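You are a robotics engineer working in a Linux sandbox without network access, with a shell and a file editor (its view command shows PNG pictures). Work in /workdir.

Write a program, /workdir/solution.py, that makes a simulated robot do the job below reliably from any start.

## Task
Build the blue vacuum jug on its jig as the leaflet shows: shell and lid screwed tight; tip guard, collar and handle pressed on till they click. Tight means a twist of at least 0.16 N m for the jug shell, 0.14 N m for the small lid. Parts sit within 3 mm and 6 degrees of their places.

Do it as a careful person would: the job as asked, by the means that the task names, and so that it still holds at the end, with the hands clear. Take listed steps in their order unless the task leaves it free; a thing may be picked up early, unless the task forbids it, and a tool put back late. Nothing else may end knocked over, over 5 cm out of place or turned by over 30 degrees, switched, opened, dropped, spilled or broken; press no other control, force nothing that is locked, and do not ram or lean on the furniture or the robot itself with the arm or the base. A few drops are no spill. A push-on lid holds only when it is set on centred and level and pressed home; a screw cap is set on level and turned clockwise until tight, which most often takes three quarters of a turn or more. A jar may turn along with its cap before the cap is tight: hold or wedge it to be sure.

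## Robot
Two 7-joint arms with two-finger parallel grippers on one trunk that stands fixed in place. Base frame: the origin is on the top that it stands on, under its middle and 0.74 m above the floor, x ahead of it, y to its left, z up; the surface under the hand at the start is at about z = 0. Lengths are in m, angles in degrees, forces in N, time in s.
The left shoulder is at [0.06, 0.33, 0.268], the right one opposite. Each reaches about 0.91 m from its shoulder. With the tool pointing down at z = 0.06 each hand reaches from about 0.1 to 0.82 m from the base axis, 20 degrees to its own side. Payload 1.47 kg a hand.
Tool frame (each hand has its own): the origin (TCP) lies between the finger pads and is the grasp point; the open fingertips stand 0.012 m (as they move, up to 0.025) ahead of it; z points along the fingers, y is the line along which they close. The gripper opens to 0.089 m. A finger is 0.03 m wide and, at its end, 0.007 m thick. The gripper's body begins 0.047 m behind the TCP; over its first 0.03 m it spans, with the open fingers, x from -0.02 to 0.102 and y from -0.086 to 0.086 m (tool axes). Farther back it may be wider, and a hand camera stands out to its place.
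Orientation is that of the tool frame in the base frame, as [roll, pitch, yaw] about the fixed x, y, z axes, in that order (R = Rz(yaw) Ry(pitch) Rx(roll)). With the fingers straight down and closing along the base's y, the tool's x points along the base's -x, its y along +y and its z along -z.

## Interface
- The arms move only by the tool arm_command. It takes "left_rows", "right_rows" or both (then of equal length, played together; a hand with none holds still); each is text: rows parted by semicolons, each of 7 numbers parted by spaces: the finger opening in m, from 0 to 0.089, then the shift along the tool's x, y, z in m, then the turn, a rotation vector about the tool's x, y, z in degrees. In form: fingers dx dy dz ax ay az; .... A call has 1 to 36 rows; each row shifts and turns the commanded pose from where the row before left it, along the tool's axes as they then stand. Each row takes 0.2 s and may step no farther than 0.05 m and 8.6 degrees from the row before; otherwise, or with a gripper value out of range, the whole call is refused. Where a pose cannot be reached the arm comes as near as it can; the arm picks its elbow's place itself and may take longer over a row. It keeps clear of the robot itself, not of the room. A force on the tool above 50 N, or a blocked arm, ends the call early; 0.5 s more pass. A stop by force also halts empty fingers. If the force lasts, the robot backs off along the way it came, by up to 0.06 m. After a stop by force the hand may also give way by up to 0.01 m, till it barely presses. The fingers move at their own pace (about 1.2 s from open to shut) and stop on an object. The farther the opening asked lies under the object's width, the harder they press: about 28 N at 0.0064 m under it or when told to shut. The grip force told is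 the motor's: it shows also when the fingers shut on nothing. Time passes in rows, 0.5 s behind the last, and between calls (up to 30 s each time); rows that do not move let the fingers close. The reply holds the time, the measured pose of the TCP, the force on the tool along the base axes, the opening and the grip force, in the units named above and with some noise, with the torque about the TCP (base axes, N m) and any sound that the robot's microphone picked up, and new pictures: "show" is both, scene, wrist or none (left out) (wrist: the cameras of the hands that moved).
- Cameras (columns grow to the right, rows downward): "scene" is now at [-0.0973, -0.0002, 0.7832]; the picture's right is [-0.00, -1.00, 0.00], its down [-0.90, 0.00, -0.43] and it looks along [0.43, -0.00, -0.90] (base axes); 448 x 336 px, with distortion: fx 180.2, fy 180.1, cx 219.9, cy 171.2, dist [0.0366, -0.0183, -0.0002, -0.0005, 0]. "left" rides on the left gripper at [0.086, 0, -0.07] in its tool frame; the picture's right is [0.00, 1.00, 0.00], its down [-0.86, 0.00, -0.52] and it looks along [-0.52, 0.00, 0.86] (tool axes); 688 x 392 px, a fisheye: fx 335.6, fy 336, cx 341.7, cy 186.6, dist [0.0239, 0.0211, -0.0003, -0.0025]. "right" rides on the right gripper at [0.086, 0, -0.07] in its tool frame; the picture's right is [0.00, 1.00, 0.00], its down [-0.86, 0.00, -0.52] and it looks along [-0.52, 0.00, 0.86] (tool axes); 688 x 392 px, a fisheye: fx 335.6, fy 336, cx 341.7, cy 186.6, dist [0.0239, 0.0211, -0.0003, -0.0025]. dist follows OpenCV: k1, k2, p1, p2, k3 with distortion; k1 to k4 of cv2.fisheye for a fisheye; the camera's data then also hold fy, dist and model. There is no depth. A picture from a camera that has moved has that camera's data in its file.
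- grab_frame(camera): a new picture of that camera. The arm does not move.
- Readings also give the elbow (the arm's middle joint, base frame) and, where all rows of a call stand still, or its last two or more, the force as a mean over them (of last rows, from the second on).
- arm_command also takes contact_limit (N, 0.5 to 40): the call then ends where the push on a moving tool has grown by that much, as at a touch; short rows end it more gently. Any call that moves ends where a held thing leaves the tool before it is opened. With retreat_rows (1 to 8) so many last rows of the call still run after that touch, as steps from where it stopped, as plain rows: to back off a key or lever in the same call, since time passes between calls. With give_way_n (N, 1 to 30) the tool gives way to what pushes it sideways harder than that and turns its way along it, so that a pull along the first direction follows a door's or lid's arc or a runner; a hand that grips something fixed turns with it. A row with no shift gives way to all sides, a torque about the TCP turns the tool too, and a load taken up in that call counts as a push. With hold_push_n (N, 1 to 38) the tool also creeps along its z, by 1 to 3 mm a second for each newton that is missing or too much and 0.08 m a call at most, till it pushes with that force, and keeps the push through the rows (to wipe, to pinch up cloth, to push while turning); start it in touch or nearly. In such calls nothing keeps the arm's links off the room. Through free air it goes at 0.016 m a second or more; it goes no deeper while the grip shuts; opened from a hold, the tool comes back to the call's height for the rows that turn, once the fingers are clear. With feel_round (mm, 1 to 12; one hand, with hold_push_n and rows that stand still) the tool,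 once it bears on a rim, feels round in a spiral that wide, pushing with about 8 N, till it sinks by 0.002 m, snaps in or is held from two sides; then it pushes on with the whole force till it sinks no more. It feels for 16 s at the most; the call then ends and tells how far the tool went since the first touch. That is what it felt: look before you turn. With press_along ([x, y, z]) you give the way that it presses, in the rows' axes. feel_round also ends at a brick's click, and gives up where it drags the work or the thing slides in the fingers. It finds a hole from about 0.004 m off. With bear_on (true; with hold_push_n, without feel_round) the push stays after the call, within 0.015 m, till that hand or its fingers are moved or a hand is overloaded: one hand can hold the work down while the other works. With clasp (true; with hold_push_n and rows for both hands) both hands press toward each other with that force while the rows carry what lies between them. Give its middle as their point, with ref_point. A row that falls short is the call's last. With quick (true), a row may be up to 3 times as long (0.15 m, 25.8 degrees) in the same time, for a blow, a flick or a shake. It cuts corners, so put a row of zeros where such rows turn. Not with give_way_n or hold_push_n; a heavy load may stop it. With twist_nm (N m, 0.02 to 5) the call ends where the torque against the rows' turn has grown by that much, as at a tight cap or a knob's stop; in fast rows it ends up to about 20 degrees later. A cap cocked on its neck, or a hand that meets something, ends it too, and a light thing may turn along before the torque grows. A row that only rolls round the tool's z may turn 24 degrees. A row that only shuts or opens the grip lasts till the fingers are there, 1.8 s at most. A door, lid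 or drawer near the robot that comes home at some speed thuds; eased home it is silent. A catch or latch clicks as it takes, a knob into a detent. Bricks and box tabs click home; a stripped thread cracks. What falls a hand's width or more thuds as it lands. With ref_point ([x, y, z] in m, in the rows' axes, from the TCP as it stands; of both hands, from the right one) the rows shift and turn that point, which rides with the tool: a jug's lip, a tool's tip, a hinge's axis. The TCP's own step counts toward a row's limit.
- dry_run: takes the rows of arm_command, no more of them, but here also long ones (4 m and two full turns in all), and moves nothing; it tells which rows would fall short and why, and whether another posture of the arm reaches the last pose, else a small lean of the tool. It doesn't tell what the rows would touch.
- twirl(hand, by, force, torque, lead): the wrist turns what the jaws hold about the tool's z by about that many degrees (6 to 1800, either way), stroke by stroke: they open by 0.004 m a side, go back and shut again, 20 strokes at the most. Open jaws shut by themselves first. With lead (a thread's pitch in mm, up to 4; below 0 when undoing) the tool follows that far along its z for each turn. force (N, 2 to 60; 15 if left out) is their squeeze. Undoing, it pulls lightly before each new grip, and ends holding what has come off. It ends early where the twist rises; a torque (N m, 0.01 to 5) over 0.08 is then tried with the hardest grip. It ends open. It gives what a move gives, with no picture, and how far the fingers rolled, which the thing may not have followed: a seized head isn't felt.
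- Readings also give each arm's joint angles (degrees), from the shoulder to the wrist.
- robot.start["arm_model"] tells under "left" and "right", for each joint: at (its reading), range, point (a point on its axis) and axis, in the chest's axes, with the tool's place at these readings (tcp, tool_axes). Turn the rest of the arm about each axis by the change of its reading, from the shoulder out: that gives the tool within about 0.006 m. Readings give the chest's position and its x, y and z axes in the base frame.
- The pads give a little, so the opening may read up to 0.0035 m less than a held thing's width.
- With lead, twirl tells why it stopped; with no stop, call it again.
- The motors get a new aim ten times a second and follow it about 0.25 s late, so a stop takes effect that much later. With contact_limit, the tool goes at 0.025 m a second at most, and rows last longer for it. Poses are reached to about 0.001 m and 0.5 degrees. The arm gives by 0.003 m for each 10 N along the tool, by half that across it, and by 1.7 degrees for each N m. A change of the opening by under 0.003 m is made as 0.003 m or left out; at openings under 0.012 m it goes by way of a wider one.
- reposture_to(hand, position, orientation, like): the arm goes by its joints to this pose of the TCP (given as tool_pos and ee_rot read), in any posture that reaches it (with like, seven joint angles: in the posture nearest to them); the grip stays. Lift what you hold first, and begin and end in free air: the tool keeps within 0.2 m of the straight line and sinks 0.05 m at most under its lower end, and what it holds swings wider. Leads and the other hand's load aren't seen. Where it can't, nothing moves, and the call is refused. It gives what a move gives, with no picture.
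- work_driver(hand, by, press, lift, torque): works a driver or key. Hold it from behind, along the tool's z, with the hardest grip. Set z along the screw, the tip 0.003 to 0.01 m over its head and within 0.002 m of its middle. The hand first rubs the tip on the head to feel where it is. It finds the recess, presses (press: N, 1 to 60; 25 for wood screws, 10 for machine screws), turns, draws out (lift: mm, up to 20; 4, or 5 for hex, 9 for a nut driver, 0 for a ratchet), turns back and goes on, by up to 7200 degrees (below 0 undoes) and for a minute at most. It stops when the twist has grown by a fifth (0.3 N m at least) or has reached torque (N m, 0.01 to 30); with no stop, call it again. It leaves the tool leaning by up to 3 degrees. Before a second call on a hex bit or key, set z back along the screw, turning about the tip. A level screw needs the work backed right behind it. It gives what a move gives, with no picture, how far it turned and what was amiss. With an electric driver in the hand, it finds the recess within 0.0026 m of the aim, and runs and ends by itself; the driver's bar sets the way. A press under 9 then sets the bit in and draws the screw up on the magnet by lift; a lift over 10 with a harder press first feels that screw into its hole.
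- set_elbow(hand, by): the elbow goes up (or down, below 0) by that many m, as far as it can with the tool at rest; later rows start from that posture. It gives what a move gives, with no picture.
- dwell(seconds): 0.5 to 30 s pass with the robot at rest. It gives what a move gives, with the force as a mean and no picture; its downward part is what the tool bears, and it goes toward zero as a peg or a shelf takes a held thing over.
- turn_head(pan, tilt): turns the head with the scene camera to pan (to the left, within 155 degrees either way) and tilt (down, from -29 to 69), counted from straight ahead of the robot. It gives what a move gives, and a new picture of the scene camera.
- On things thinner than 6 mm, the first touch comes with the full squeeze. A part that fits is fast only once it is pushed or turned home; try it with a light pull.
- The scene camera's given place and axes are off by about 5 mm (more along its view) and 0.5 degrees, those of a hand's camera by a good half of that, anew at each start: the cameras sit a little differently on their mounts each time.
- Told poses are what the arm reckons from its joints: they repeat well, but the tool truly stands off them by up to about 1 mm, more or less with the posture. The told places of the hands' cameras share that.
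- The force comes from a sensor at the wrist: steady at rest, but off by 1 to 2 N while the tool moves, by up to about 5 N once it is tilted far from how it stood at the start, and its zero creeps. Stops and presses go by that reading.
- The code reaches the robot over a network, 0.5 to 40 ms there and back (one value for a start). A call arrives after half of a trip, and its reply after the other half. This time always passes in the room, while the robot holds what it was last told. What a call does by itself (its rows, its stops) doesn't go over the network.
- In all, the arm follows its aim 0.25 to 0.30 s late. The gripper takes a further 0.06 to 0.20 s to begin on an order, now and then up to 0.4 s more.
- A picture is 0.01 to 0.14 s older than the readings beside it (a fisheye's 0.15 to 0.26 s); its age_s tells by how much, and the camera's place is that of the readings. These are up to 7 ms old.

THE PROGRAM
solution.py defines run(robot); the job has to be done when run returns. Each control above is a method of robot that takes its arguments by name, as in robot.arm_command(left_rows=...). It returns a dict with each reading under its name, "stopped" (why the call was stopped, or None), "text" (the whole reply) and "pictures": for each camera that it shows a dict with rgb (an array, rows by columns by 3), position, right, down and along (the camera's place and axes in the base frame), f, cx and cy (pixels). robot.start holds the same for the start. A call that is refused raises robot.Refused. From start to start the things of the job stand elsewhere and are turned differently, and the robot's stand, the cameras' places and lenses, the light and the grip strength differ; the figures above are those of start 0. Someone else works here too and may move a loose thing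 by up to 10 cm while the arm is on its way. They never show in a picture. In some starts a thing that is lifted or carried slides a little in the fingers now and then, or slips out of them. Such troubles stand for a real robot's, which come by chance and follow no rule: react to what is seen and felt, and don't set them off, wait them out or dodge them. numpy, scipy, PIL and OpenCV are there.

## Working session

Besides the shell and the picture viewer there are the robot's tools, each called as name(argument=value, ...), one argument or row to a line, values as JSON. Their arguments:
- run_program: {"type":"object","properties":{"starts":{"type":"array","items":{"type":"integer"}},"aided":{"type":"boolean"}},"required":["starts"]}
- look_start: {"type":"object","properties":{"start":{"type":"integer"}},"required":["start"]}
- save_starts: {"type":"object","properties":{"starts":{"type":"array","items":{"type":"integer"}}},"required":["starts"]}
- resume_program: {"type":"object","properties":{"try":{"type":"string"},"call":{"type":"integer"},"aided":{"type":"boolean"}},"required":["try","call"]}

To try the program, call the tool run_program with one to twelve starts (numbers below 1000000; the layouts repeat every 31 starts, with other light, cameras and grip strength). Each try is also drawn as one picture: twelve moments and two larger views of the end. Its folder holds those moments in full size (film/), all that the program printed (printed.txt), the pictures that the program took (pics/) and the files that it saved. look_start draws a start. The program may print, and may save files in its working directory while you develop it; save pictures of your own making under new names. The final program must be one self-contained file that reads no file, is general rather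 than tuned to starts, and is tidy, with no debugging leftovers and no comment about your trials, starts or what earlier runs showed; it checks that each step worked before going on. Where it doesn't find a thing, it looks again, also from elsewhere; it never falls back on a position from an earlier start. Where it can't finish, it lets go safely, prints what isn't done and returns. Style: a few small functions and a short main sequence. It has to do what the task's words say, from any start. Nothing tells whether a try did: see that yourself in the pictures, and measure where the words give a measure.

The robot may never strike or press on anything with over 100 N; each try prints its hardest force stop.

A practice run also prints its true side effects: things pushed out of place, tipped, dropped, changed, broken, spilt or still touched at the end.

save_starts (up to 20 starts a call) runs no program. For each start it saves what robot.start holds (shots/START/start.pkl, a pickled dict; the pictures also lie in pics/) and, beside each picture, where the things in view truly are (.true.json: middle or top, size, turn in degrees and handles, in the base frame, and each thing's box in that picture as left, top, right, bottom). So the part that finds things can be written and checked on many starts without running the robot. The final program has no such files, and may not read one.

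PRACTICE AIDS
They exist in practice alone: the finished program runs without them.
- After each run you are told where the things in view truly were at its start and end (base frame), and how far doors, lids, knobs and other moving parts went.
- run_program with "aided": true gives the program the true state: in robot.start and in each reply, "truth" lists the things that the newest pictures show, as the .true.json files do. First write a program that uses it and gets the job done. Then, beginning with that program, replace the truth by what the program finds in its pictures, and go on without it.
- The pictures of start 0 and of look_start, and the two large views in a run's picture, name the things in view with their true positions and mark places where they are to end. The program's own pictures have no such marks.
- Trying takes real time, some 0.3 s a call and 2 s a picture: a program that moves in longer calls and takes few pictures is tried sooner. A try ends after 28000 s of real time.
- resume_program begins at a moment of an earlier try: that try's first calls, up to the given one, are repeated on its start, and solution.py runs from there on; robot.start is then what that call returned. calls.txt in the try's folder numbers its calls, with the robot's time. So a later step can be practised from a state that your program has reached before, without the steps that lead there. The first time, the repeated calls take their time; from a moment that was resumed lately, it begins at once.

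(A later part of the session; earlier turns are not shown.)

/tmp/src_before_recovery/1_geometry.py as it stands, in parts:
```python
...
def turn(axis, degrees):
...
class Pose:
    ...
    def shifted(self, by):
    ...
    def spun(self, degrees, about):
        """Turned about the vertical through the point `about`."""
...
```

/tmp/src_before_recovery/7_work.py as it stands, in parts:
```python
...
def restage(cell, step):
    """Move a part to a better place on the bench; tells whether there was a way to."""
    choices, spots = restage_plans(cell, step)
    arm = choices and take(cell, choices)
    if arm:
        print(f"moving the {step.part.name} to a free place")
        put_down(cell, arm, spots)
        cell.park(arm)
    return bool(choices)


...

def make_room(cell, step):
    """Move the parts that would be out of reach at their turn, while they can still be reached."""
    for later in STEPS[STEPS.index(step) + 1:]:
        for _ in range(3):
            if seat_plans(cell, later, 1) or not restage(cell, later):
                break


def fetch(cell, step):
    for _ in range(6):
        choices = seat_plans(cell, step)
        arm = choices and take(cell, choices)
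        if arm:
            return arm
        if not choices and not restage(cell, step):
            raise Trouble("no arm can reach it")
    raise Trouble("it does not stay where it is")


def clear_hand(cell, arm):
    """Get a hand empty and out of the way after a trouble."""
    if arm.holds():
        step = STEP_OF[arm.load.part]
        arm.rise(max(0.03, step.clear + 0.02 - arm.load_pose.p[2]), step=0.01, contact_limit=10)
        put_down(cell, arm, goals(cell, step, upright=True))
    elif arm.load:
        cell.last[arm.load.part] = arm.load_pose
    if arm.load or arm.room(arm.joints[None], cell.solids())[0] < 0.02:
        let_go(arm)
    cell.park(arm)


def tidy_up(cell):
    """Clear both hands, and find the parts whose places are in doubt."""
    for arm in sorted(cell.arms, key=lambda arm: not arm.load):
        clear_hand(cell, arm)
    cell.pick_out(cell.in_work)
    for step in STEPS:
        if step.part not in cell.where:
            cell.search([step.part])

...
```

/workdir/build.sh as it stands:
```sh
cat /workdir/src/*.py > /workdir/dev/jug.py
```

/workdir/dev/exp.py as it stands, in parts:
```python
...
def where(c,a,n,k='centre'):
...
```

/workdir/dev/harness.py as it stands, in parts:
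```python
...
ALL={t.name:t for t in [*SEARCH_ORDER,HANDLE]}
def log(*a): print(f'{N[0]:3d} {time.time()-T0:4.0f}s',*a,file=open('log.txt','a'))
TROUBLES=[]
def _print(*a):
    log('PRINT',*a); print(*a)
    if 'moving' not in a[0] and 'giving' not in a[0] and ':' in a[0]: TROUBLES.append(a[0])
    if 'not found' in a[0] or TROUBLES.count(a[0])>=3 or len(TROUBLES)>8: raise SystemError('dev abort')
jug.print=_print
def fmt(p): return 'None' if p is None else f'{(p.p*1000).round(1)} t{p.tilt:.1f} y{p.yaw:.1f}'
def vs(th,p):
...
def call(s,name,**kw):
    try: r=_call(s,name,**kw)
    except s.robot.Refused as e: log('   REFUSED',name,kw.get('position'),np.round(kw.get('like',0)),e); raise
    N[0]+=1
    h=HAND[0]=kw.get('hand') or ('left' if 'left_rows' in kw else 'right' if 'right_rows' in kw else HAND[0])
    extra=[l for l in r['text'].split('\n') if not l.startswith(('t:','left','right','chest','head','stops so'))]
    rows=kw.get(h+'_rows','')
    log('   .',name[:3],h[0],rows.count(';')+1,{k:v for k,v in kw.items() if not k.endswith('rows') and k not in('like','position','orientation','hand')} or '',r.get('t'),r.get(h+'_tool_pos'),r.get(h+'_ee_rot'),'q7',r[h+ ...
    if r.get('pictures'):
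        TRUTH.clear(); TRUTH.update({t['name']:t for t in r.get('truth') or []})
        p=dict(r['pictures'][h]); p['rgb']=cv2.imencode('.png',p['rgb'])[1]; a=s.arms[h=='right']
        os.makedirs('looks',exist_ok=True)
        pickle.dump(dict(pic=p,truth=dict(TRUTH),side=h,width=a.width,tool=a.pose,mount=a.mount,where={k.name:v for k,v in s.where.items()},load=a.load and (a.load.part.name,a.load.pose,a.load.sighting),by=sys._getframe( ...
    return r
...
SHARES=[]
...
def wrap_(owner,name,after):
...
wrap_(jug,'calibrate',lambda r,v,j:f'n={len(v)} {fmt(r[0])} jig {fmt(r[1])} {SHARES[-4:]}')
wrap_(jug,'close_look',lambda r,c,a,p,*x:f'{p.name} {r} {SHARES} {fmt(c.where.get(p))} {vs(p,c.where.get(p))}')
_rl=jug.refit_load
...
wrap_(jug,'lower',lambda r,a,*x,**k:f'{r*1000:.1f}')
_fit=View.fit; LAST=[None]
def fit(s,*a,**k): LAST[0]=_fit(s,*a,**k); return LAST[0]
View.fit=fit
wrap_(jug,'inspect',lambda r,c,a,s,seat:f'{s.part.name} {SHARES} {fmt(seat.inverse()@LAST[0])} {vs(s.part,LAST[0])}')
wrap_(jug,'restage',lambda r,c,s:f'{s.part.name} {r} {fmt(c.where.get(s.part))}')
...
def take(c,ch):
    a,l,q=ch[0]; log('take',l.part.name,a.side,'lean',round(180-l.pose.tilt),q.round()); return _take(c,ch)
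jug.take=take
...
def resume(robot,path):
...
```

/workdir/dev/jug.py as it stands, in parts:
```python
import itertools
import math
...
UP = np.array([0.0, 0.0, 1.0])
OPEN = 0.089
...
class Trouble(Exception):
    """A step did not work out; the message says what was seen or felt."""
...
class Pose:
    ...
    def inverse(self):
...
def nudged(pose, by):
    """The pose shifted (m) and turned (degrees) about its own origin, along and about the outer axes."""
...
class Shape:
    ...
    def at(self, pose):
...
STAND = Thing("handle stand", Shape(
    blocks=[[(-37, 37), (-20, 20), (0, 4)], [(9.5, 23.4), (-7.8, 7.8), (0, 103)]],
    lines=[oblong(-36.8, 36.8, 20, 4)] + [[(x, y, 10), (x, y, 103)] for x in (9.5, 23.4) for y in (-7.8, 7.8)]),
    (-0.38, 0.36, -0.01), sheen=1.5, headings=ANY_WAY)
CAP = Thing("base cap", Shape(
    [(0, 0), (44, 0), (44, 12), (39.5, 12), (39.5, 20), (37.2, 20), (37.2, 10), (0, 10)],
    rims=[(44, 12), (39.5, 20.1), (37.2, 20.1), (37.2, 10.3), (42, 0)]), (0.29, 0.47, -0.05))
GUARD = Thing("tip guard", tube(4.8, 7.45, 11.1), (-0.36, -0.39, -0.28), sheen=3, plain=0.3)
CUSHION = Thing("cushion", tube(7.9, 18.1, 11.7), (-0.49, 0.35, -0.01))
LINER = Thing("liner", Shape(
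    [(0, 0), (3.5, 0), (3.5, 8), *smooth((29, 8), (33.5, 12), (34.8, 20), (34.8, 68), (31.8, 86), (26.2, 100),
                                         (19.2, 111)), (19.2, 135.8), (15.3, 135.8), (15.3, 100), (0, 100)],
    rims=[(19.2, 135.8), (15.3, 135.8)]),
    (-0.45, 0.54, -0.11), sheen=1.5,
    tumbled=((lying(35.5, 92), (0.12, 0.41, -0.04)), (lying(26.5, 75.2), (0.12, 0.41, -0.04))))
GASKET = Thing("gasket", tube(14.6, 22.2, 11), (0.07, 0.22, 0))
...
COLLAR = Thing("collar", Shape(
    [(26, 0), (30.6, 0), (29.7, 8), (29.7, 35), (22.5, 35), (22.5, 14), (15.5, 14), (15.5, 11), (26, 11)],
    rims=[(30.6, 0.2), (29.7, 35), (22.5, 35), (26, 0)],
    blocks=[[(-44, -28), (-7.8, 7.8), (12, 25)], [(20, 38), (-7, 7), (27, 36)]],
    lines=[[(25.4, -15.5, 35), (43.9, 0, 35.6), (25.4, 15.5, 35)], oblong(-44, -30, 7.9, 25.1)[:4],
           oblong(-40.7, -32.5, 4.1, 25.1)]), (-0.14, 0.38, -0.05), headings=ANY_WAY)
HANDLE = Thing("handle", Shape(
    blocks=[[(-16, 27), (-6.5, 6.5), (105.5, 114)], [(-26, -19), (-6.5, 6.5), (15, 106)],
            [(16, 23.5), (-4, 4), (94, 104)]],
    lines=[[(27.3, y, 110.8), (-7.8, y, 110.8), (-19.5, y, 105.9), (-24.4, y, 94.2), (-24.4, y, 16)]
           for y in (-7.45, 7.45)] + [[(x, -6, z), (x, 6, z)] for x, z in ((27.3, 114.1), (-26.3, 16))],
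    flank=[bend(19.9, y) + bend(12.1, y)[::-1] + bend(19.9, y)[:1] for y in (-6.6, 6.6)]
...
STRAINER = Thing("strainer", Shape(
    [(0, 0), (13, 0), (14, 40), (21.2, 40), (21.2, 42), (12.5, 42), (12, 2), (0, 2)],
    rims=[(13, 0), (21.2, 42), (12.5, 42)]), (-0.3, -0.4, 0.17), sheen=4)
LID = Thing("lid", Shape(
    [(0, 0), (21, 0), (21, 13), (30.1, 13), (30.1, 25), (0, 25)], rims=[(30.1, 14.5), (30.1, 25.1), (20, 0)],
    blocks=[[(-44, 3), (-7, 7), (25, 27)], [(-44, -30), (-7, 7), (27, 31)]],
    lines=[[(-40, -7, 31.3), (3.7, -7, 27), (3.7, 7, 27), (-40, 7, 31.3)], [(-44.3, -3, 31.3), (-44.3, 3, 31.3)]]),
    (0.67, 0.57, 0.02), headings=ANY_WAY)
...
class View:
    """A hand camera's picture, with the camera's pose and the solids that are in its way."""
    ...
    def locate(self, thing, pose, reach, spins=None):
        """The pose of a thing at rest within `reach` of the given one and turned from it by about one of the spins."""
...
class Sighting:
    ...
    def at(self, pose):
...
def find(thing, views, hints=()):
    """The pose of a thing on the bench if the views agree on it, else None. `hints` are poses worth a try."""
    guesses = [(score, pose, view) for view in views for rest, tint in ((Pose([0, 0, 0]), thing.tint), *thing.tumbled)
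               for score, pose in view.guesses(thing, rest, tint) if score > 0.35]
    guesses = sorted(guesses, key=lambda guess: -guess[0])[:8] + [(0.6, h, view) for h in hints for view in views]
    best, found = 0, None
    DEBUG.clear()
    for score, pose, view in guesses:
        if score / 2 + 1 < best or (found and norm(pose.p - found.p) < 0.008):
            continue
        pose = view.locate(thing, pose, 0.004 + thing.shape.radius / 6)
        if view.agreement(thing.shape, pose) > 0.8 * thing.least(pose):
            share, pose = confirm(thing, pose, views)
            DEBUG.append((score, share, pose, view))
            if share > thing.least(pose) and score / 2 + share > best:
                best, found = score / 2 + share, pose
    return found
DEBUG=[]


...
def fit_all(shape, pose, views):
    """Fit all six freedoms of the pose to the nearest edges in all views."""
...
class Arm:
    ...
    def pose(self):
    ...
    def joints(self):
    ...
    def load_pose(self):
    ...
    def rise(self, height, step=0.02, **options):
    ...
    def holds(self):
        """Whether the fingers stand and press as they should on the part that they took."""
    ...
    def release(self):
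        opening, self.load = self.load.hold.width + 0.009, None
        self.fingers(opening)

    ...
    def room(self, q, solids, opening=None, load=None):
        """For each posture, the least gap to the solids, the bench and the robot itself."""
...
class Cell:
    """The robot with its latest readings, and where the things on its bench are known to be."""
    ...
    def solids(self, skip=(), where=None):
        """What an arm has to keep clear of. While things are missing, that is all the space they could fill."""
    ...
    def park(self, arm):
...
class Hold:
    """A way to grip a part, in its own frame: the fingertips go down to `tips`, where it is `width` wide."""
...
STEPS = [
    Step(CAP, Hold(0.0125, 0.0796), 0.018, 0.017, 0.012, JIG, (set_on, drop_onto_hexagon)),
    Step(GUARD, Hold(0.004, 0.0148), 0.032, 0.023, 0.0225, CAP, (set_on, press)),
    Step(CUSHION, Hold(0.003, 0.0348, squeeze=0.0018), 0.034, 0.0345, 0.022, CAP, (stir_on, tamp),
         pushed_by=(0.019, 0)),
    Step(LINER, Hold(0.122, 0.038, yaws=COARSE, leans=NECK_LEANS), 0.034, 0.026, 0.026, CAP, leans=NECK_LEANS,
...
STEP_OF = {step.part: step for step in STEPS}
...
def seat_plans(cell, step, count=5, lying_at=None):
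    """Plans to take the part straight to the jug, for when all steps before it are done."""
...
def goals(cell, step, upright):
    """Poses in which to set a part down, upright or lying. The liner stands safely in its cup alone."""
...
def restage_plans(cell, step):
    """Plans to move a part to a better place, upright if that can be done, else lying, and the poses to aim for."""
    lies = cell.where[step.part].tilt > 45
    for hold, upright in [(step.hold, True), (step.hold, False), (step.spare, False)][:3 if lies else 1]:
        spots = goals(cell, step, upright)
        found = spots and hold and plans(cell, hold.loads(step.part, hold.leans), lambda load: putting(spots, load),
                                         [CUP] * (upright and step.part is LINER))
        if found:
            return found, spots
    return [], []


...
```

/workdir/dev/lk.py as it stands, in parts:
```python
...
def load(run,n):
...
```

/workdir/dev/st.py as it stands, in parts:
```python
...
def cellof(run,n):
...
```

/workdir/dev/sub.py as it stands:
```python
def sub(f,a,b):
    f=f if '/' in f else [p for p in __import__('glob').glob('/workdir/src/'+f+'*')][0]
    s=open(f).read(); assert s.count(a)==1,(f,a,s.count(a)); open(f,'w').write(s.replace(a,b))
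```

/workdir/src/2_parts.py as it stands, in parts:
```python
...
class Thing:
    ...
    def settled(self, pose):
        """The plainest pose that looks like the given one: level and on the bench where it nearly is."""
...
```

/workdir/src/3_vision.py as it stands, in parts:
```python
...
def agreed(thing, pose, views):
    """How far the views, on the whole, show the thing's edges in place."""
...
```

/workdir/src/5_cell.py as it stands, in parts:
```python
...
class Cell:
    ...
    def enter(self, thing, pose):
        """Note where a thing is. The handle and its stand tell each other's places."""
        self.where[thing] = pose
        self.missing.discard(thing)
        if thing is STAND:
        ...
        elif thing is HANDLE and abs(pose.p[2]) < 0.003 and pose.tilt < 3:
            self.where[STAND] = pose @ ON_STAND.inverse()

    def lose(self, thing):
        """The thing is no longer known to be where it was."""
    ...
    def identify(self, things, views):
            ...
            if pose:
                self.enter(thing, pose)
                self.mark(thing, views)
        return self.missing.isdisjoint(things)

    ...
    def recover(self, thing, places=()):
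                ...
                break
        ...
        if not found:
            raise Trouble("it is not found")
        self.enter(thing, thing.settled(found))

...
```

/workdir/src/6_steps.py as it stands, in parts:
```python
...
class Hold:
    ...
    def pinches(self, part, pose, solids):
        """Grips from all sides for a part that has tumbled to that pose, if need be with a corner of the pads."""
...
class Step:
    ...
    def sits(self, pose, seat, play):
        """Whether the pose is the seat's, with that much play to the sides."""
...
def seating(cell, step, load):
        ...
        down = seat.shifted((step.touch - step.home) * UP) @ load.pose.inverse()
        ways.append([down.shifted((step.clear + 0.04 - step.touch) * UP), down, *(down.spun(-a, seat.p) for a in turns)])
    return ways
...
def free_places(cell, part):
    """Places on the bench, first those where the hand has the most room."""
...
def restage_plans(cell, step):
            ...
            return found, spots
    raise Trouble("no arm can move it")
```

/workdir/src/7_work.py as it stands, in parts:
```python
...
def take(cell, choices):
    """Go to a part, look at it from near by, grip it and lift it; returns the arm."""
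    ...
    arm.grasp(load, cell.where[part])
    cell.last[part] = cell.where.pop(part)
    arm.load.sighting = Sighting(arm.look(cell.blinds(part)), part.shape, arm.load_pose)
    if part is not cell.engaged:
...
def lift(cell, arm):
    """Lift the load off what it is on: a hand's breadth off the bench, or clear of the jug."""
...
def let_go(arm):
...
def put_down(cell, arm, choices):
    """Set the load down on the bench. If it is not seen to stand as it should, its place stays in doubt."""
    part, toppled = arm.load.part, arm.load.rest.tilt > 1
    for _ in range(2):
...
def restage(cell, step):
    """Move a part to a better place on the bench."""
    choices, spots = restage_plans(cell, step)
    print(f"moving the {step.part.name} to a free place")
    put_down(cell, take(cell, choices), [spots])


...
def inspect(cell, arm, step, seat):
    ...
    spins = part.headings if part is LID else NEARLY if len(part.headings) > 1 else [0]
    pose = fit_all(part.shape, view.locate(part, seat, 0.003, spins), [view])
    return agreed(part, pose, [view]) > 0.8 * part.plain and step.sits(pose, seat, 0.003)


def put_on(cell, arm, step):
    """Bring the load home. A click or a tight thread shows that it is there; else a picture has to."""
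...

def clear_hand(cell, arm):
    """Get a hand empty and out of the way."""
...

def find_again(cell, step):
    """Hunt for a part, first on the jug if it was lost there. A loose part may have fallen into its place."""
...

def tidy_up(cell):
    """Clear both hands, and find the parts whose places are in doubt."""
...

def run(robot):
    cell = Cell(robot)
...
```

```bash
cd /workdir/dev && cat > /tmp/e4.py <<'E'
from sub import sub
sub('6','''    raise Trouble("no arm can move it")
''','''    return [], []
''')
sub('7','''    """Move a part to a better place on the bench."""
    choices, spots = restage_plans(cell, step)
    print(f"moving the {step.part.name} to a free place")
    put_down(cell, take(cell, choices), [spots])
''','''    """Move a part to a better place on the bench; tells whether there was a way to."""
    choices, spots = restage_plans(cell, step)
    if choices:
        print(f"moving the {step.part.name} to a free place")
        put_down(cell, take(cell, choices), [spots])
    return bool(choices)
''')
sub('7','arm.load.part, arm.load.rest.tilt > 1','arm.load.part, arm.load.rest.p[2] > 0')
sub('7','''    cell.last[part] = cell.where.pop(part)
''','''    del cell.where[part]
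''')
sub('4','''        opening, self.load = self.load.hold.width + 0.009, None
''','''        self.cell.last[self.load.part] = self.load_pose
        opening, self.load = self.load.hold.width + 0.009, None
''')
sub('5','self.enter(thing, pose)\n                self.mark','self.enter(thing, thing.settled(pose))\n                self.mark')
sub('5','self.where[STAND] = pose @ ON_STAND.inverse()','self.where[STAND] = STAND.settled(pose @ ON_STAND.inverse())')
sub('7','''    pose = fit_all(part.shape, view.locate(part, seat, 0.003, spins), [view])
    return agreed(part, pose, [view]) > 0.8 * part.plain and step.sits(pose, seat, 0.003)
''','''    pose = fit_all(part.shape, view.locate(part, seat, 0.003, spins), [view])
    if part is LINER:  # it may lean a little on the cushion, which the gasket has to allow for
        cell.where[part] = Pose([*pose.p[:2], seat.p[2]], pose.R)
    return agreed(part, pose, [view]) > 0.8 * part.plain and step.sits(pose, seat, 0.003)
''')
s=open('/workdir/src/7_work.py').read()
a,b=s.index('def clear_hand(cell, arm):'),s.index('def find_again(')
s=s[:a]+'''def empty_hand(cell, arm):
    """Set down what the hand still holds, unless that is fast on the jug, and draw the hand back from things."""
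    if arm.holds() and arm.load.part not in (cell.engaged, *cell.built):
        step = STEP_OF[arm.load.part]
        if arm.load_pose.p[2] < step.clear + 0.02:
            lift(cell, arm)
        put_down(cell, arm, [goals(cell, step, upright) for upright in (True, False)])
    if arm.load or arm.room(arm.joints[None], cell.solids())[0] < 0.02:
        let_go(arm)


def clear_hands(cell):
    """Bring both hands to their rests, empty. A part that was still in work is no longer known to be anywhere."""
    for arm in cell.arms:
        empty_hand(cell, arm)
    if cell.in_work not in (None, *cell.built):
        cell.lose(cell.in_work)
    cell.in_work = None
    for arm in sorted(cell.arms, key=lambda arm: arm.pose.p[2]):
        cell.park(arm)


'''+s[b:]
a,b=s.index('def tidy_up(cell):'),s.index('def run(robot):')
s=s[:a]+'''def make_room(cell, step):
    """Move a later part that would be out of reach at its turn; tells whether there was one."""
    return any(not seat_plans(cell, later, 1) and restage(cell, later) for later in STEPS[STEPS.index(step) + 1:])


def work_on(cell, step):
    """Put the part on, or else move it to where that can be done from."""
    choices = seat_plans(cell, step)
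    if choices:
        put_on(cell, take(cell, choices), step)
    elif not restage(cell, step):
        raise Trouble("no arm can reach it")


def install(cell, step):
    """Work on a step till it is done. After a trouble the hands are cleared and what is in doubt is looked for."""
    troubles = []
    for attempt in range(20):
        try:
            clear_hands(cell)
            for each in [each for each in STEPS if each.part in cell.missing]:
                find_again(cell, each)
            if step.part in cell.built:
                return
            if attempt > 8 or not make_room(cell, step):
                work_on(cell, step)
        except Trouble as trouble:
            troubles.append(f"{(cell.in_work or step.part).name}: {trouble}")
            print(troubles[-1])
            if troubles.count(troubles[-1]) == 4:
                break
    raise Trouble(f"the {step.part.name} does not go on")


def stand_down(cell):
    """Leave both hands empty and clear of the work. What can go nowhere else is set down where it is."""
    for _ in range(3):
        try:
            return clear_hands(cell)
        except Trouble as trouble:
            print(f"the hands are not clear: {trouble}")
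        for arm in cell.arms:
            if arm.load:
                with contextlib.suppress(Trouble):
                    arm.rise(-arm.load_pose.p[2], contact_limit=4)
                    let_go(arm)


'''+s[b:]
open('/workdir/src/7_work.py','w').write(s)
sub('1','import itertools','import contextlib\nimport itertools')
sub('5','raise Trouble("it is not found")','raise Trouble(f"the {thing.name} is not found")')
sub('3','''    DEBUG.clear()
''','')
sub('3','''            DEBUG.append((score, share, pose, view))
''','')
sub('3','''DEBUG=[]
''','')
h='/workdir/dev/harness.py'
sub(h,"wrap_(jug,'close_look',lambda r,c,a,p,*x:f'{p.name} {r} {SHARES}","wrap_(jug,'close_look',lambda r,c,a,p,*x:f'{p.name} {SHARES}")
sub(h,'''_fit=View.fit; LAST=[None]
def fit(s,*a,**k): LAST[0]=_fit(s,*a,**k); return LAST[0]
View.fit=fit
wrap_(jug,'inspect',lambda r,c,a,s,seat:f'{s.part.name} {SHARES}''','''_fit=jug.fit_all; LAST=[None]
def fit(*a,**k): LAST[0]=_fit(*a,**k); return LAST[0]
jug.fit_all=fit
RATED=[]
_rt=jug.rating
def rt(*a): r=_rt(*a); RATED.append(round(float(r),2)); return r
jug.rating=rt
def scanned(r,c,th,m,h,hints):
    x=sorted(RATED)[::-1][:4]; RATED.clear(); return f'{th.name} at {m.round(2)} h{h[0]} {x} {fmt(r[1])} {vs(th,r[1])}'
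wrap_(Cell,'scan',scanned)
wrap_(Cell,'recover',lambda r,c,th,*a:f'{th.name} {fmt(c.where[th])}')
wrap_(jug,'inspect',lambda r,c,a,s,seat:f'{s.part.name} {r} {SHARES}''')
sub(h,"'lean',round(180-l.pose.tilt),q.round())","'lean',round(180-l.pose.tilt),'rest',round(l.rest.tilt),round(l.rest.p[2]*1000),'cost',round(l.cost,1),q.round())")
sub(h,"    if 'not found' in a[0] or TROUBLES.count(a[0])>=3 or len(TROUBLES)>8: raise SystemError('dev abort')","    if 'not found' in a[0] or TROUBLES.count(a[0])>=3 or len(TROUBLES)>LIMIT[0]: raise SystemError('dev abort')")
sub(h,"TROUBLES=[]\n","TROUBLES=[]; LIMIT=[8]\n")
sub(h,"""by=sys._getframe(4).f_code.co_name)""","""built=[t.name for t in s.built],by=sys._getframe(4).f_code.co_name)""")
E
PYTHONPATH=/workdir/dev python /tmp/e4.py; cd /workdir; sh build.sh; cd dev; python -c "import harness"; python -m pyflakes jug.py 2>/dev/null; awk 'length>120{print FILENAME": "FNR}' /workdir/src/*.py; cat plantest.py
```

```text
/workdir/src/6_steps.py: 253
import sys; sys.path.insert(0,'/workdir/dev')
from det import *
import jug
NM={v:k for k,v in NAMES.items()}; NM[HANDLE]='jug handle'
AX=json.load(open('/workdir/dev/axis.json'))
def truepose(th,t,st=0):
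    if t['tilt']>30:
        rest=th.tumbled[0][0]; p=Pose([0,0,0],turn('z',AX[str(st)] if th is SHELL else 0))@rest
        return p.shifted((np.array(t['centre'])-th.middle(p))*[1,1,0])
    return Pose([*t['centre'][:2],0],turn('z',t['yaw']))
class FR:
    class Refused(Exception): pass
    def __init__(s,st): s.start=pickle.load(open(f'/workdir/shots/{st}/start.pkl','rb'))
def world(st):
    c=Cell(FR(st)); c.missing=set(); T=truth(st); j=jigof(st)
    c.where={JIG:Pose(j),CUP:Pose(j+[.125,.27,0]),STAND:Pose(j+[.135,-.257,0],turn('z',90)),LEAFLET:Pose([T['leaflet']['centre'][0]-0.0965,T['leaflet']['centre'][1],0])}
    for s in STEPS: c.where[s.part]=truepose(s.part,T[NM[s.part]],st)
    if norm(c.where[LINER].p-c.where[CUP].p)<0.01: c.where[LINER].p[2]=0.0045
    for a in c.arms: setq(a,a.options([[Pose([0.33,0.36*a.outward,0.36],tool_down(0))]],[HEAD_POLE])[0][2]) if 0 else setq(a,a.chain.solve([Pose([0.33,0.36*a.outward,0.36],tool_down(0))],POSTURES[:1],50)[0][0]); a.rest=a.joints
    return c
def setq(a,q,w=None):
    a.cell.readings[a.side+'_joint angles']=list(q)
    if w: a.cell.readings[a.side+'_grip_width']=w
def execute(c,step,plans_,onward,skip):
    """kinematic check of a plan; returns final pose"""
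    for arm,load,q in plans_:
        grip=load.pose.inverse(); setq(arm,arm.rest,load.hold.opening)
        if not arm.route(q,c.solids()): continue
        pose=c.where.pop(step.part); setq(arm,arm.chain.solve([(pose@grip).shifted(0.06*UP)],[q])[0][0],load.hold.width); arm.load=load
        ways=onward(arm.load); res=None
        for cost,i,q2 in arm.options(ways,c.solids(skip))[:8]:
            if arm.route(q2,c.solids()): res=ways[i][1]@arm.load.pose; break
        arm.load=None; setq(arm,arm.rest,OPEN)
        if res is None: c.where[step.part]=pose; print('[noroute]',end=''); continue
        c.where[step.part]=res
        return f"{arm.side[0]}{round(180-grip.tilt)}"
    return None
def restage(c,step):
    P,spots=restage_plans(c,step)
    r=execute(c,step,P,lambda l:putting(spots,l),[CUP]*(step.part is LINER))
    print(f'[{step.part.name}>{r}{"L"*(c.where[step.part].tilt>45)}]',end='',flush=True); return r
if __name__=='__main__':
  for st in eval(sys.argv[1]):
    t0=time.time(); c=world(st); print(st,end=': ')
    pend=[s for s in STEPS[1:] if not seat_plans(c,s,1)]
    for k,step in enumerate(STEPS):
        pend=[s for s in pend if s is not step and not seat_plans(c,s,1) and (not restage(c,s) or not seat_plans(c,s,1))]
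        P=seat_plans(c,step)
        if not P and restage(c,step): P=seat_plans(c,step)
        r=execute(c,step,P,lambda l:seating(c,step,l),[JIG,*c.built])
        if not r: print(' FAIL',step.part.name,len(P),end=' ')
        else: print(r[0] if r[1:]=='0' or step.part is GASKET else f'({r})',end='',flush=True)
        c.where[step.part]=step.seats(c.where[JIG])[0]; c.built.append(step.part)
    print(' ',round(time.time()-t0),'s')
```

```bash
cd /workdir/dev && PYTHONPATH=. python - <<'E'
from sub import sub
sub('6','''        ways.append([down.shifted((step.clear + 0.04 - step.touch) * UP), down, *(down.spun(-a, seat.p) for a in turns)])''','''        above = down.shifted((step.clear + 0.04 - step.touch) * UP)
        ways.append([above, down, *(down.spun(-angle, seat.p) for angle in turns)])''')
E
cd /workdir; sh build.sh; cd dev; ls ../runs/058_start125/state_*; cat > x16.py <<'E'
from st import *
import time
from harness import fmt
c=cellof('058_start125',int(sys.argv[1])); rng=np.random.default_rng(1)
for part,tilts in ((GUARD,(90,)),(CUSHION,(90,)),(GASKET,(90,)),(COLLAR,(90,180)),(HANDLE,(90,)),(STRAINER,(78.4,180)),(LID,(55,180,160)),(CAP,(180,))):
    step=STEP_OF[part]; old=c.where[part]
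    for tilt in tilts:
      for k in range(2):
        P_=list(itertools.islice(free_places(c,part),6)); at=P_[rng.integers(6)]
        R=turn('z',rng.uniform(0,360))@(turn('x',90) if part is HANDLE else turn('y',tilt)@turn('z',rng.uniform(0,360) if part is LID else 90+rng.choice([-43,0,43])))
        c.where[part]=part.settled(Pose(at-R@part.shape.middle,R)); t0=time.time()
        d=len(seat_plans(c,step)); ch,spots=restage_plans(c,step)
        print(part.name,tilt,at[:2],'direct',d,[(a.side[0],'rel',round(180-l.pose.tilt),'take',round(180-(c.where[part]@l.pose.inverse()).tilt),'rest',round(l.rest.tilt),round(l.cost,1)) for a,l,q in ch[:2]],round(time.time()-t0),flush=True)
    c.where[part]=old
E
python x16.py $(ls ../runs/058_start125/state_* | sed 's/.*state_//;s/.pkl//' | sort -n | sed -n 2p)
```

```text
../runs/058_start125/state_109.pkl
../runs/058_start125/state_260.pkl
../runs/058_start125/state_306.pkl
../runs/058_start125/state_341.pkl
../runs/058_start125/state_366.pkl
../runs/058_start125/state_392.pkl
../runs/058_start125/state_461.pkl
../runs/058_start125/state_488.pkl
../runs/058_start125/state_523.pkl
../runs/058_start125/state_562.pkl
../runs/058_start125/state_588.pkl
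tip guard 90 [ 0.48   -0.3901] direct 0 [('r', 'rel', 35, 'take', 55, 'rest', 15, 8.4), ('r', 'rel', 55, 'take', 35, 'rest', 35, 12.8)] 5
tip guard 90 [ 0.26   -0.2301] direct 0 [('l', 'rel', 95, 'take', 5, 'rest', 40, 13.6), ('r', 'rel', 45, 'take', 45, 'rest', 25, 10.6)] 4
cushion 90 [ 0.3    -0.3901] direct 0 [('l', 'rel', 55, 'take', 40, 'rest', 25, 10.8), ('l', 'rel', 65, 'take', 32, 'rest', 35, 13.0)] 6
cushion 90 [ 0.3    -0.3901] direct 0 [('l', 'rel', 65, 'take', 27, 'rest', 20, 7.4), ('l', 'rel', 55, 'take', 40, 'rest', 25, 10.8)] 6
gasket 90 [ 0.16   -0.0101] direct 0 [('l', 'rel', 35, 'take', 57, 'rest', 0, 1.2), ('l', 'rel', 35, 'take', 56, 'rest', 0, 1.2)] 5
gasket 90 [ 0.46   -0.3901] direct 0 [('r', 'rel', 35, 'take', 60, 'rest', 0, 1.2), ('r', 'rel', 35, 'take', 64, 'rest', 0, 1.2)] 5
collar 90 [ 0.26   -0.2901] direct 0 [('r', 'rel', 50, 'take', 41, 'rest', 0, 1.7), ('r', 'rel', 35, 'take', 55, 'rest', 0, 1.2)] 1
collar 90 [ 0.2    -0.1101] direct 0 [('l', 'rel', 85, 'take', 9, 'rest', 30, 9.6), ('l', 'rel', 75, 'take', 17, 'rest', 20, 9.6)] 3
collar 180 [ 0.46   -0.3901] direct 0 [('r', 'rel', 145, 'take', 35, 'rest', 90, 25.5), ('r', 'rel', 145, 'take', 35, 'rest', 90, 25.5)] 5
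collar 180 [ 0.46   -0.3901] direct 0 [('r', 'rel', 145, 'take', 35, 'rest', 90, 25.5), ('r', 'rel', 145, 'take', 35, 'rest', 90, 25.5)] 5
handle 90 [ 0.26   -0.2301] direct 0 [('l', 'rel', 55, 'take', 35, 'rest', 0, 5.2), ('l', 'rel', 45, 'take', 45, 'rest', 0, 5.2)] 0
handle 90 [ 0.46   -0.3901] direct 0 [('l', 'rel', 45, 'take', 45, 'rest', 0, 5.2), ('l', 'rel', 35, 'take', 55, 'rest', 0, 5.2)] 0
strainer 78.4 [ 0.26   -0.2301] direct 0 [('r', 'rel', 35, 'take', 43, 'rest', 0, 1.2), ('l', 'rel', 50, 'take', 30, 'rest', 0, 1.7)] 3
strainer 78.4 [ 0.26   -0.2301] direct 0 [('l', 'rel', 65, 'take', 23, 'rest', 10, 5.1), ('l', 'rel', 65, 'take', 16, 'rest', 10, 4.9)] 6
strainer 180 [ 0.46   -0.3901] direct 0 [] 3
strainer 180 [ 0.3    -0.3901] direct 0 [] 3
lid 55 [ 0.42   -0.3301] direct 0 [('r', 'rel', 35, 'take', 34, 'rest', 0, 1.2), ('r', 'rel', 35, 'take', 34, 'rest', 0, 1.2)] 2
lid 55 [ 0.32   -0.3101] direct 0 [('r', 'rel', 35, 'take', 29, 'rest', 0, 1.2), ('r', 'rel', 50, 'take', 39, 'rest', 0, 1.7)] 3
lid 180 [ 0.26   -0.2301] direct 0 [('r', 'rel', 145, 'take', 35, 'rest', 90, 27.1), ('r', 'rel', 145, 'take', 35, 'rest', 90, 27.1)] 5
lid 180 [ 0.32   -0.3101] direct 0 [('l', 'rel', 125, 'take', 55, 'rest', 80, 24.9), ('l', 'rel', 125, 'take', 55, 'rest', 80, 25.5)] 5
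lid 160 [ 0.26   -0.0701] direct 0 [] 2
lid 160 [ 0.26   -0.3901] direct 0 [('r', 'rel', 125, 'take', 35, 'rest', 70, 20.5), ('r', 'rel', 125, 'take', 35, 'rest', 70, 20.5)] 6
base cap 180 [ 0.46   -0.3901] direct 0 [] 4
base cap 180 [ 0.26   -0.2301] direct 0 [] 4
```

```bash
cd /workdir/dev && PYTHONPATH=. python - <<'E'
from sub import sub
sub('6','''    if not part.tumbled:
        loads = (step.spare or step.hold).pinches(part, pose, cell.solids([part]))
        yield [load for load in loads if load.rest.tilt < (1 if part is HANDLE else max(pose.tilt - 20, 30))], True
    elif pose.tilt > 45:
        yield step.hold.loads(part, step.hold.leans), False
        yield step.spare.loads(part, step.spare.leans), False
''','''    for hold in filter(None, (step.hold, step.spare)):
        if not part.tumbled:
            most = 1 if part is HANDLE else max(pose.tilt - 20, 30)
            yield [load for load in hold.pinches(part, pose, cell.solids([part])) if load.rest.tilt < most], True
        elif pose.tilt > 45:
            yield hold.loads(part, hold.leans), False
''')
sub('6','0.185, 0.1465, 0.129, COLLAR),','0.185, 0.1465, 0.129, COLLAR, spare=Hold(0.010, 0.0267)),')
sub('6','''COLLAR, (set_on, screw), headings=[-90]),''','''COLLAR, (set_on, screw), headings=[-90],
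         spare=Hold(0.003, 0.042)),''')
E
cd /workdir; sh build.sh; cd dev; cat > inject.py <<'E'
"""full build in which parts are let go on purpose, to try the recovery"""
import sys; sys.path.insert(0,'/workdir/dev')
import harness
from harness import *
import jug
PLAN={}; RNG=[None]; LIMIT[0]=40
def drop(arm,moving):
    c=arm.cell; rng=RNG[0]; part=arm.load.part; ph=PLAN.pop(part)
    room=arm.room(arm.joints[None],c.solids())[0]; k=moving*float(room>0.035)
    v=k*turn('z',rng.uniform(0,360))@[rng.uniform(.003,.009),0,0.004]; w=k*rng.uniform(-4.5,4.5,3)
    poses=[nudged(arm.aimed,np.append(v*i,w*i)) for i in range(1,5)]
    steps=[a.inverse()@b for a,b in zip([arm.aimed,*poses],poses)]; op=min(OPEN,arm.load.hold.width+0.016)
    rows=[(arm.opening if i<1 else op,*s.p,*Rotation.from_matrix(s.R).as_rotvec(degrees=True)) for i,s in enumerate(steps)]
    harness.call(c,'arm_command',**{arm.side+'_rows':'; '.join(' '.join(f'{x:.6f}' for x in r) for r in rows)})
    harness.call(c,'dwell',seconds=2); arm.aimed=arm.pose; arm.opening=op
    log('DROP',part.name,ph,arm.load_pose.p.round(3),round(room,3))
    raise Trouble(f'injected {ph}')
_lift=jug.lift
def lift(c,arm):
    _lift(c,arm)
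    if PLAN.get(arm.load.part)=='lift': drop(arm,1)
jug.lift=lift
_bo=jug.bring_over
def bo(c,arm,step):
    r=_bo(c,arm,step)
    if PLAN.get(step.part) in('hover','travel'): drop(arm,0)
    return r
jug.bring_over=bo
def call(c,name,**kw):
    r=harness.call(c,name,**kw)
    if name=='reposture_to':
        arm=c.arms[kw['hand']=='right']
        if arm.load and PLAN.get(arm.load.part)=='travel' and not r['stopped'] and (arm.load_pose.p[2]>0.1 or RNG[0].random()<.4): arm.aimed=arm.pose; drop(arm,1)
    return r
Cell.call=call
_inst=jug.install; BENCH_MODE=[False]
def install(c,step):
    if not BENCH_MODE[0]:
        try: TROUBLES.clear(); return _inst(c,step)
        except (Trouble,SystemError) as e: log('FAILED',step.part.name,e); print('FAILED',step.part.name); raise Trouble('dev')
jug.install=install
def setup(robot,parts,phases):
    rng=RNG[0]=np.random.default_rng(int(robot.start['pictures']['scene']['rgb'].astype(int).sum()))
    for p in parts: PLAN[ALL[p]]=phases[rng.integers(len(phases))]
def go(robot,parts,phases,state=None):
    setup(robot,parts,phases); log('PLAN',{k.name:v for k,v in PLAN.items()})
    harness.resume(robot,state) if state else harness.go(robot)
E
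python - <<'E'
from sub import sub
sub('/workdir/dev/harness.py',"by=sys._getframe(4).f_code.co_name)","by=next(f.name for f in traceback.extract_stack()[::-1] if f.name not in('call','follow','wait','look')))")
E
python -c "import inject"; sed -i 's/for part,tilts in .*/for part,tilts in ((STRAINER,(180,)),(LID,(180,160))):/' x16.py; python x16.py 260
cat > /workdir/solution.py <<'E'
import sys; sys.path.insert(0,'/workdir/dev')
import inject
def run(robot): inject.go(robot,['base cap','tip guard','cushion','gasket','trim ring','collar','handle','strainer','lid'],['lift','travel','travel'])
E
```

```text
strainer 180 [ 0.3    -0.0901] direct 0 [('l', 'rel', 125, 'take', 55, 'rest', 85, 24.4), ('l', 'rel', 125, 'take', 55, 'rest', 80, 23.3)] 20
strainer 180 [ 0.26   -0.2301] direct 0 [('l', 'rel', 125, 'take', 55, 'rest', 85, 24.4), ('l', 'rel', 125, 'take', 55, 'rest', 85, 24.4)] 18
lid 180 [ 0.42   -0.3301] direct 0 [('r', 'rel', 145, 'take', 35, 'rest', 90, 27.1), ('r', 'rel', 145, 'take', 35, 'rest', 90, 27.1)] 5
lid 180 [ 0.42   -0.3301] direct 0 [('l', 'rel', 125, 'take', 55, 'rest', 75, 23.8), ('l', 'rel', 125, 'take', 55, 'rest', 75, 23.8)] 5
lid 160 [ 0.32   -0.3101] direct 0 [('r', 'rel', 105, 'take', 57, 'rest', 60, 18.4), ('r', 'rel', 105, 'take', 57, 'rest', 60, 18.4)] 7
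lid 160 [ 0.32   -0.3101] direct 0 [('l', 'rel', 145, 'take', 22, 'rest', 90, 27.3), ('r', 'rel', 165, 'take', 33, 'rest', 110, 32.6)] 4
```

run_program(
  starts=[133,134],
  aided=true,
)

```text
start 133: the program ran to its end; ended at 1214 s after 627 calls; force stops 0; side effects: none; picture: runs/060_start133/film.png
truly, at the start (base frame, m): small base cap middle [0.102, 0.198, 0.01], turned 130.0 degrees; rubber cushion middle [0.223, 0.258, 0.006], turned -60.0 degrees; glass liner middle [0.569, 0.309, 0.068], turned 79.0 degrees; neck gasket middle [0.219, 0.163, 0.006], turned -162.0 degrees; trim ring middle [0.427, -0.102, 0.002], turned -85.0 degrees; short strainer middle [0.154, -0.038, 0.021], turned -137.0 degrees; tip guard middle [0.169, 0.023, 0.006], turned -11.0 degrees; jug shell middle [0.354, 0.103, 0.043], turned -143.0 degrees; spout collar middle [0.21, -0.403, 0.018], turned 124.0 degrees; jug handle middle [0.415, -0.251, 0.064], turned 90.0 degrees; small lid middle [0.193, -0.187, 0.016], turned 77.0 degrees; leaflet middle [0.585, -0.013, 0.133], turned -90.0 degrees
truly, at the end (base frame, m): small base cap middle [0.102, 0.198, 0.01], turned 130.0 degrees; rubber cushion middle [0.223, 0.258, 0.006], turned -60.0 degrees; glass liner middle [0.569, 0.309, 0.068], turned 79.0 degrees; neck gasket middle [0.219, 0.163, 0.006], turned -162.0 degrees; trim ring middle [0.427, -0.102, 0.002], turned -85.0 degrees; short strainer middle [0.154, -0.038, 0.021], turned -137.0 degrees; tip guard middle [0.169, 0.023, 0.006], turned -11.0 degrees; jug shell middle [0.482, -0.488, 0.068], turned -179.0 degrees; spout collar middle [0.21, -0.403, 0.018], turned 124.0 degrees; jug handle middle [0.415, -0.251,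 0.064], turned 90.0 degrees; small lid middle [0.193, -0.187, 0.016], turned 77.0 degrees
moving the shell to a free place
moving the collar to a free place
collar: it is not where it was
moving the collar to a free place
collar: it is not where it was
moving the collar to a free place
collar: it is not where it was
FAILED base cap
giving up: dev
not done: base cap, tip guard, cushion, liner, gasket, shell, trim ring, collar, handle, strainer, lid

start 134: the program ran to its end; ended at 658 s after 361 calls; force stops 0; side effects: none; picture: runs/060_start134/film.png
truly, at the start (base frame, m): small base cap middle [0.238, 0.295, 0.01], turned 16.0 degrees; rubber cushion middle [0.393, 0.15, 0.006], turned 26.0 degrees; glass liner middle [0.372, 0.257, 0.068], turned -63.0 degrees; neck gasket middle [0.5, 0.351, 0.006], turned -120.0 degrees; trim ring middle [0.321, -0.223, 0.002], turned 0.0 degrees; short strainer middle [0.067, -0.079, 0.021], turned -146.0 degrees; tip guard middle [0.379, 0.051, 0.006], turned -2.0 degrees; jug shell middle [0.244, 0.475, 0.043], turned 68.0 degrees; spout collar middle [0.375, -0.051, 0.018], turned -170.0 degrees; jug handle middle [0.415, -0.201, 0.064], turned 90.0 degrees; small lid middle [0.256, -0.118, 0.016], turned 135.0 degrees; leaflet middle [0.58, 0.054, 0.133], turned -91.0 degrees
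truly, at the end (base frame, m): small base cap middle [0.238, 0.295, 0.01], turned 16.0 degrees; rubber cushion middle [0.393, 0.15, 0.006], turned 26.0 degrees; glass liner middle [0.372, 0.257, 0.068], turned -63.0 degrees; neck gasket middle [0.5, 0.351, 0.006], turned -120.0 degrees; trim ring middle [0.321, -0.223, 0.002], turned 0.0 degrees; short strainer middle [0.397, 0.089, 0.017], turned 133.0 degrees; tip guard middle [0.379, 0.051, 0.006], turned -2.0 degrees; jug shell middle [0.28, 0.48, 0.068], turned 37.0 degrees; spout collar middle [0.375, -0.051, 0.018], turned -170.0 degrees; jug handle middle [0.415, -0.201, 0.064], turned 90.0 degrees; small lid middle [0.256, -0.118, 0.016], turned 135.0 degrees
moving the shell to a free place
moving the strainer to a free place
strainer: injected travel
base cap: the strainer is not found
FAILED base cap
giving up: dev
not done: base cap, tip guard, cushion, liner, gasket, shell, trim ring, collar, handle, strainer, lid
```

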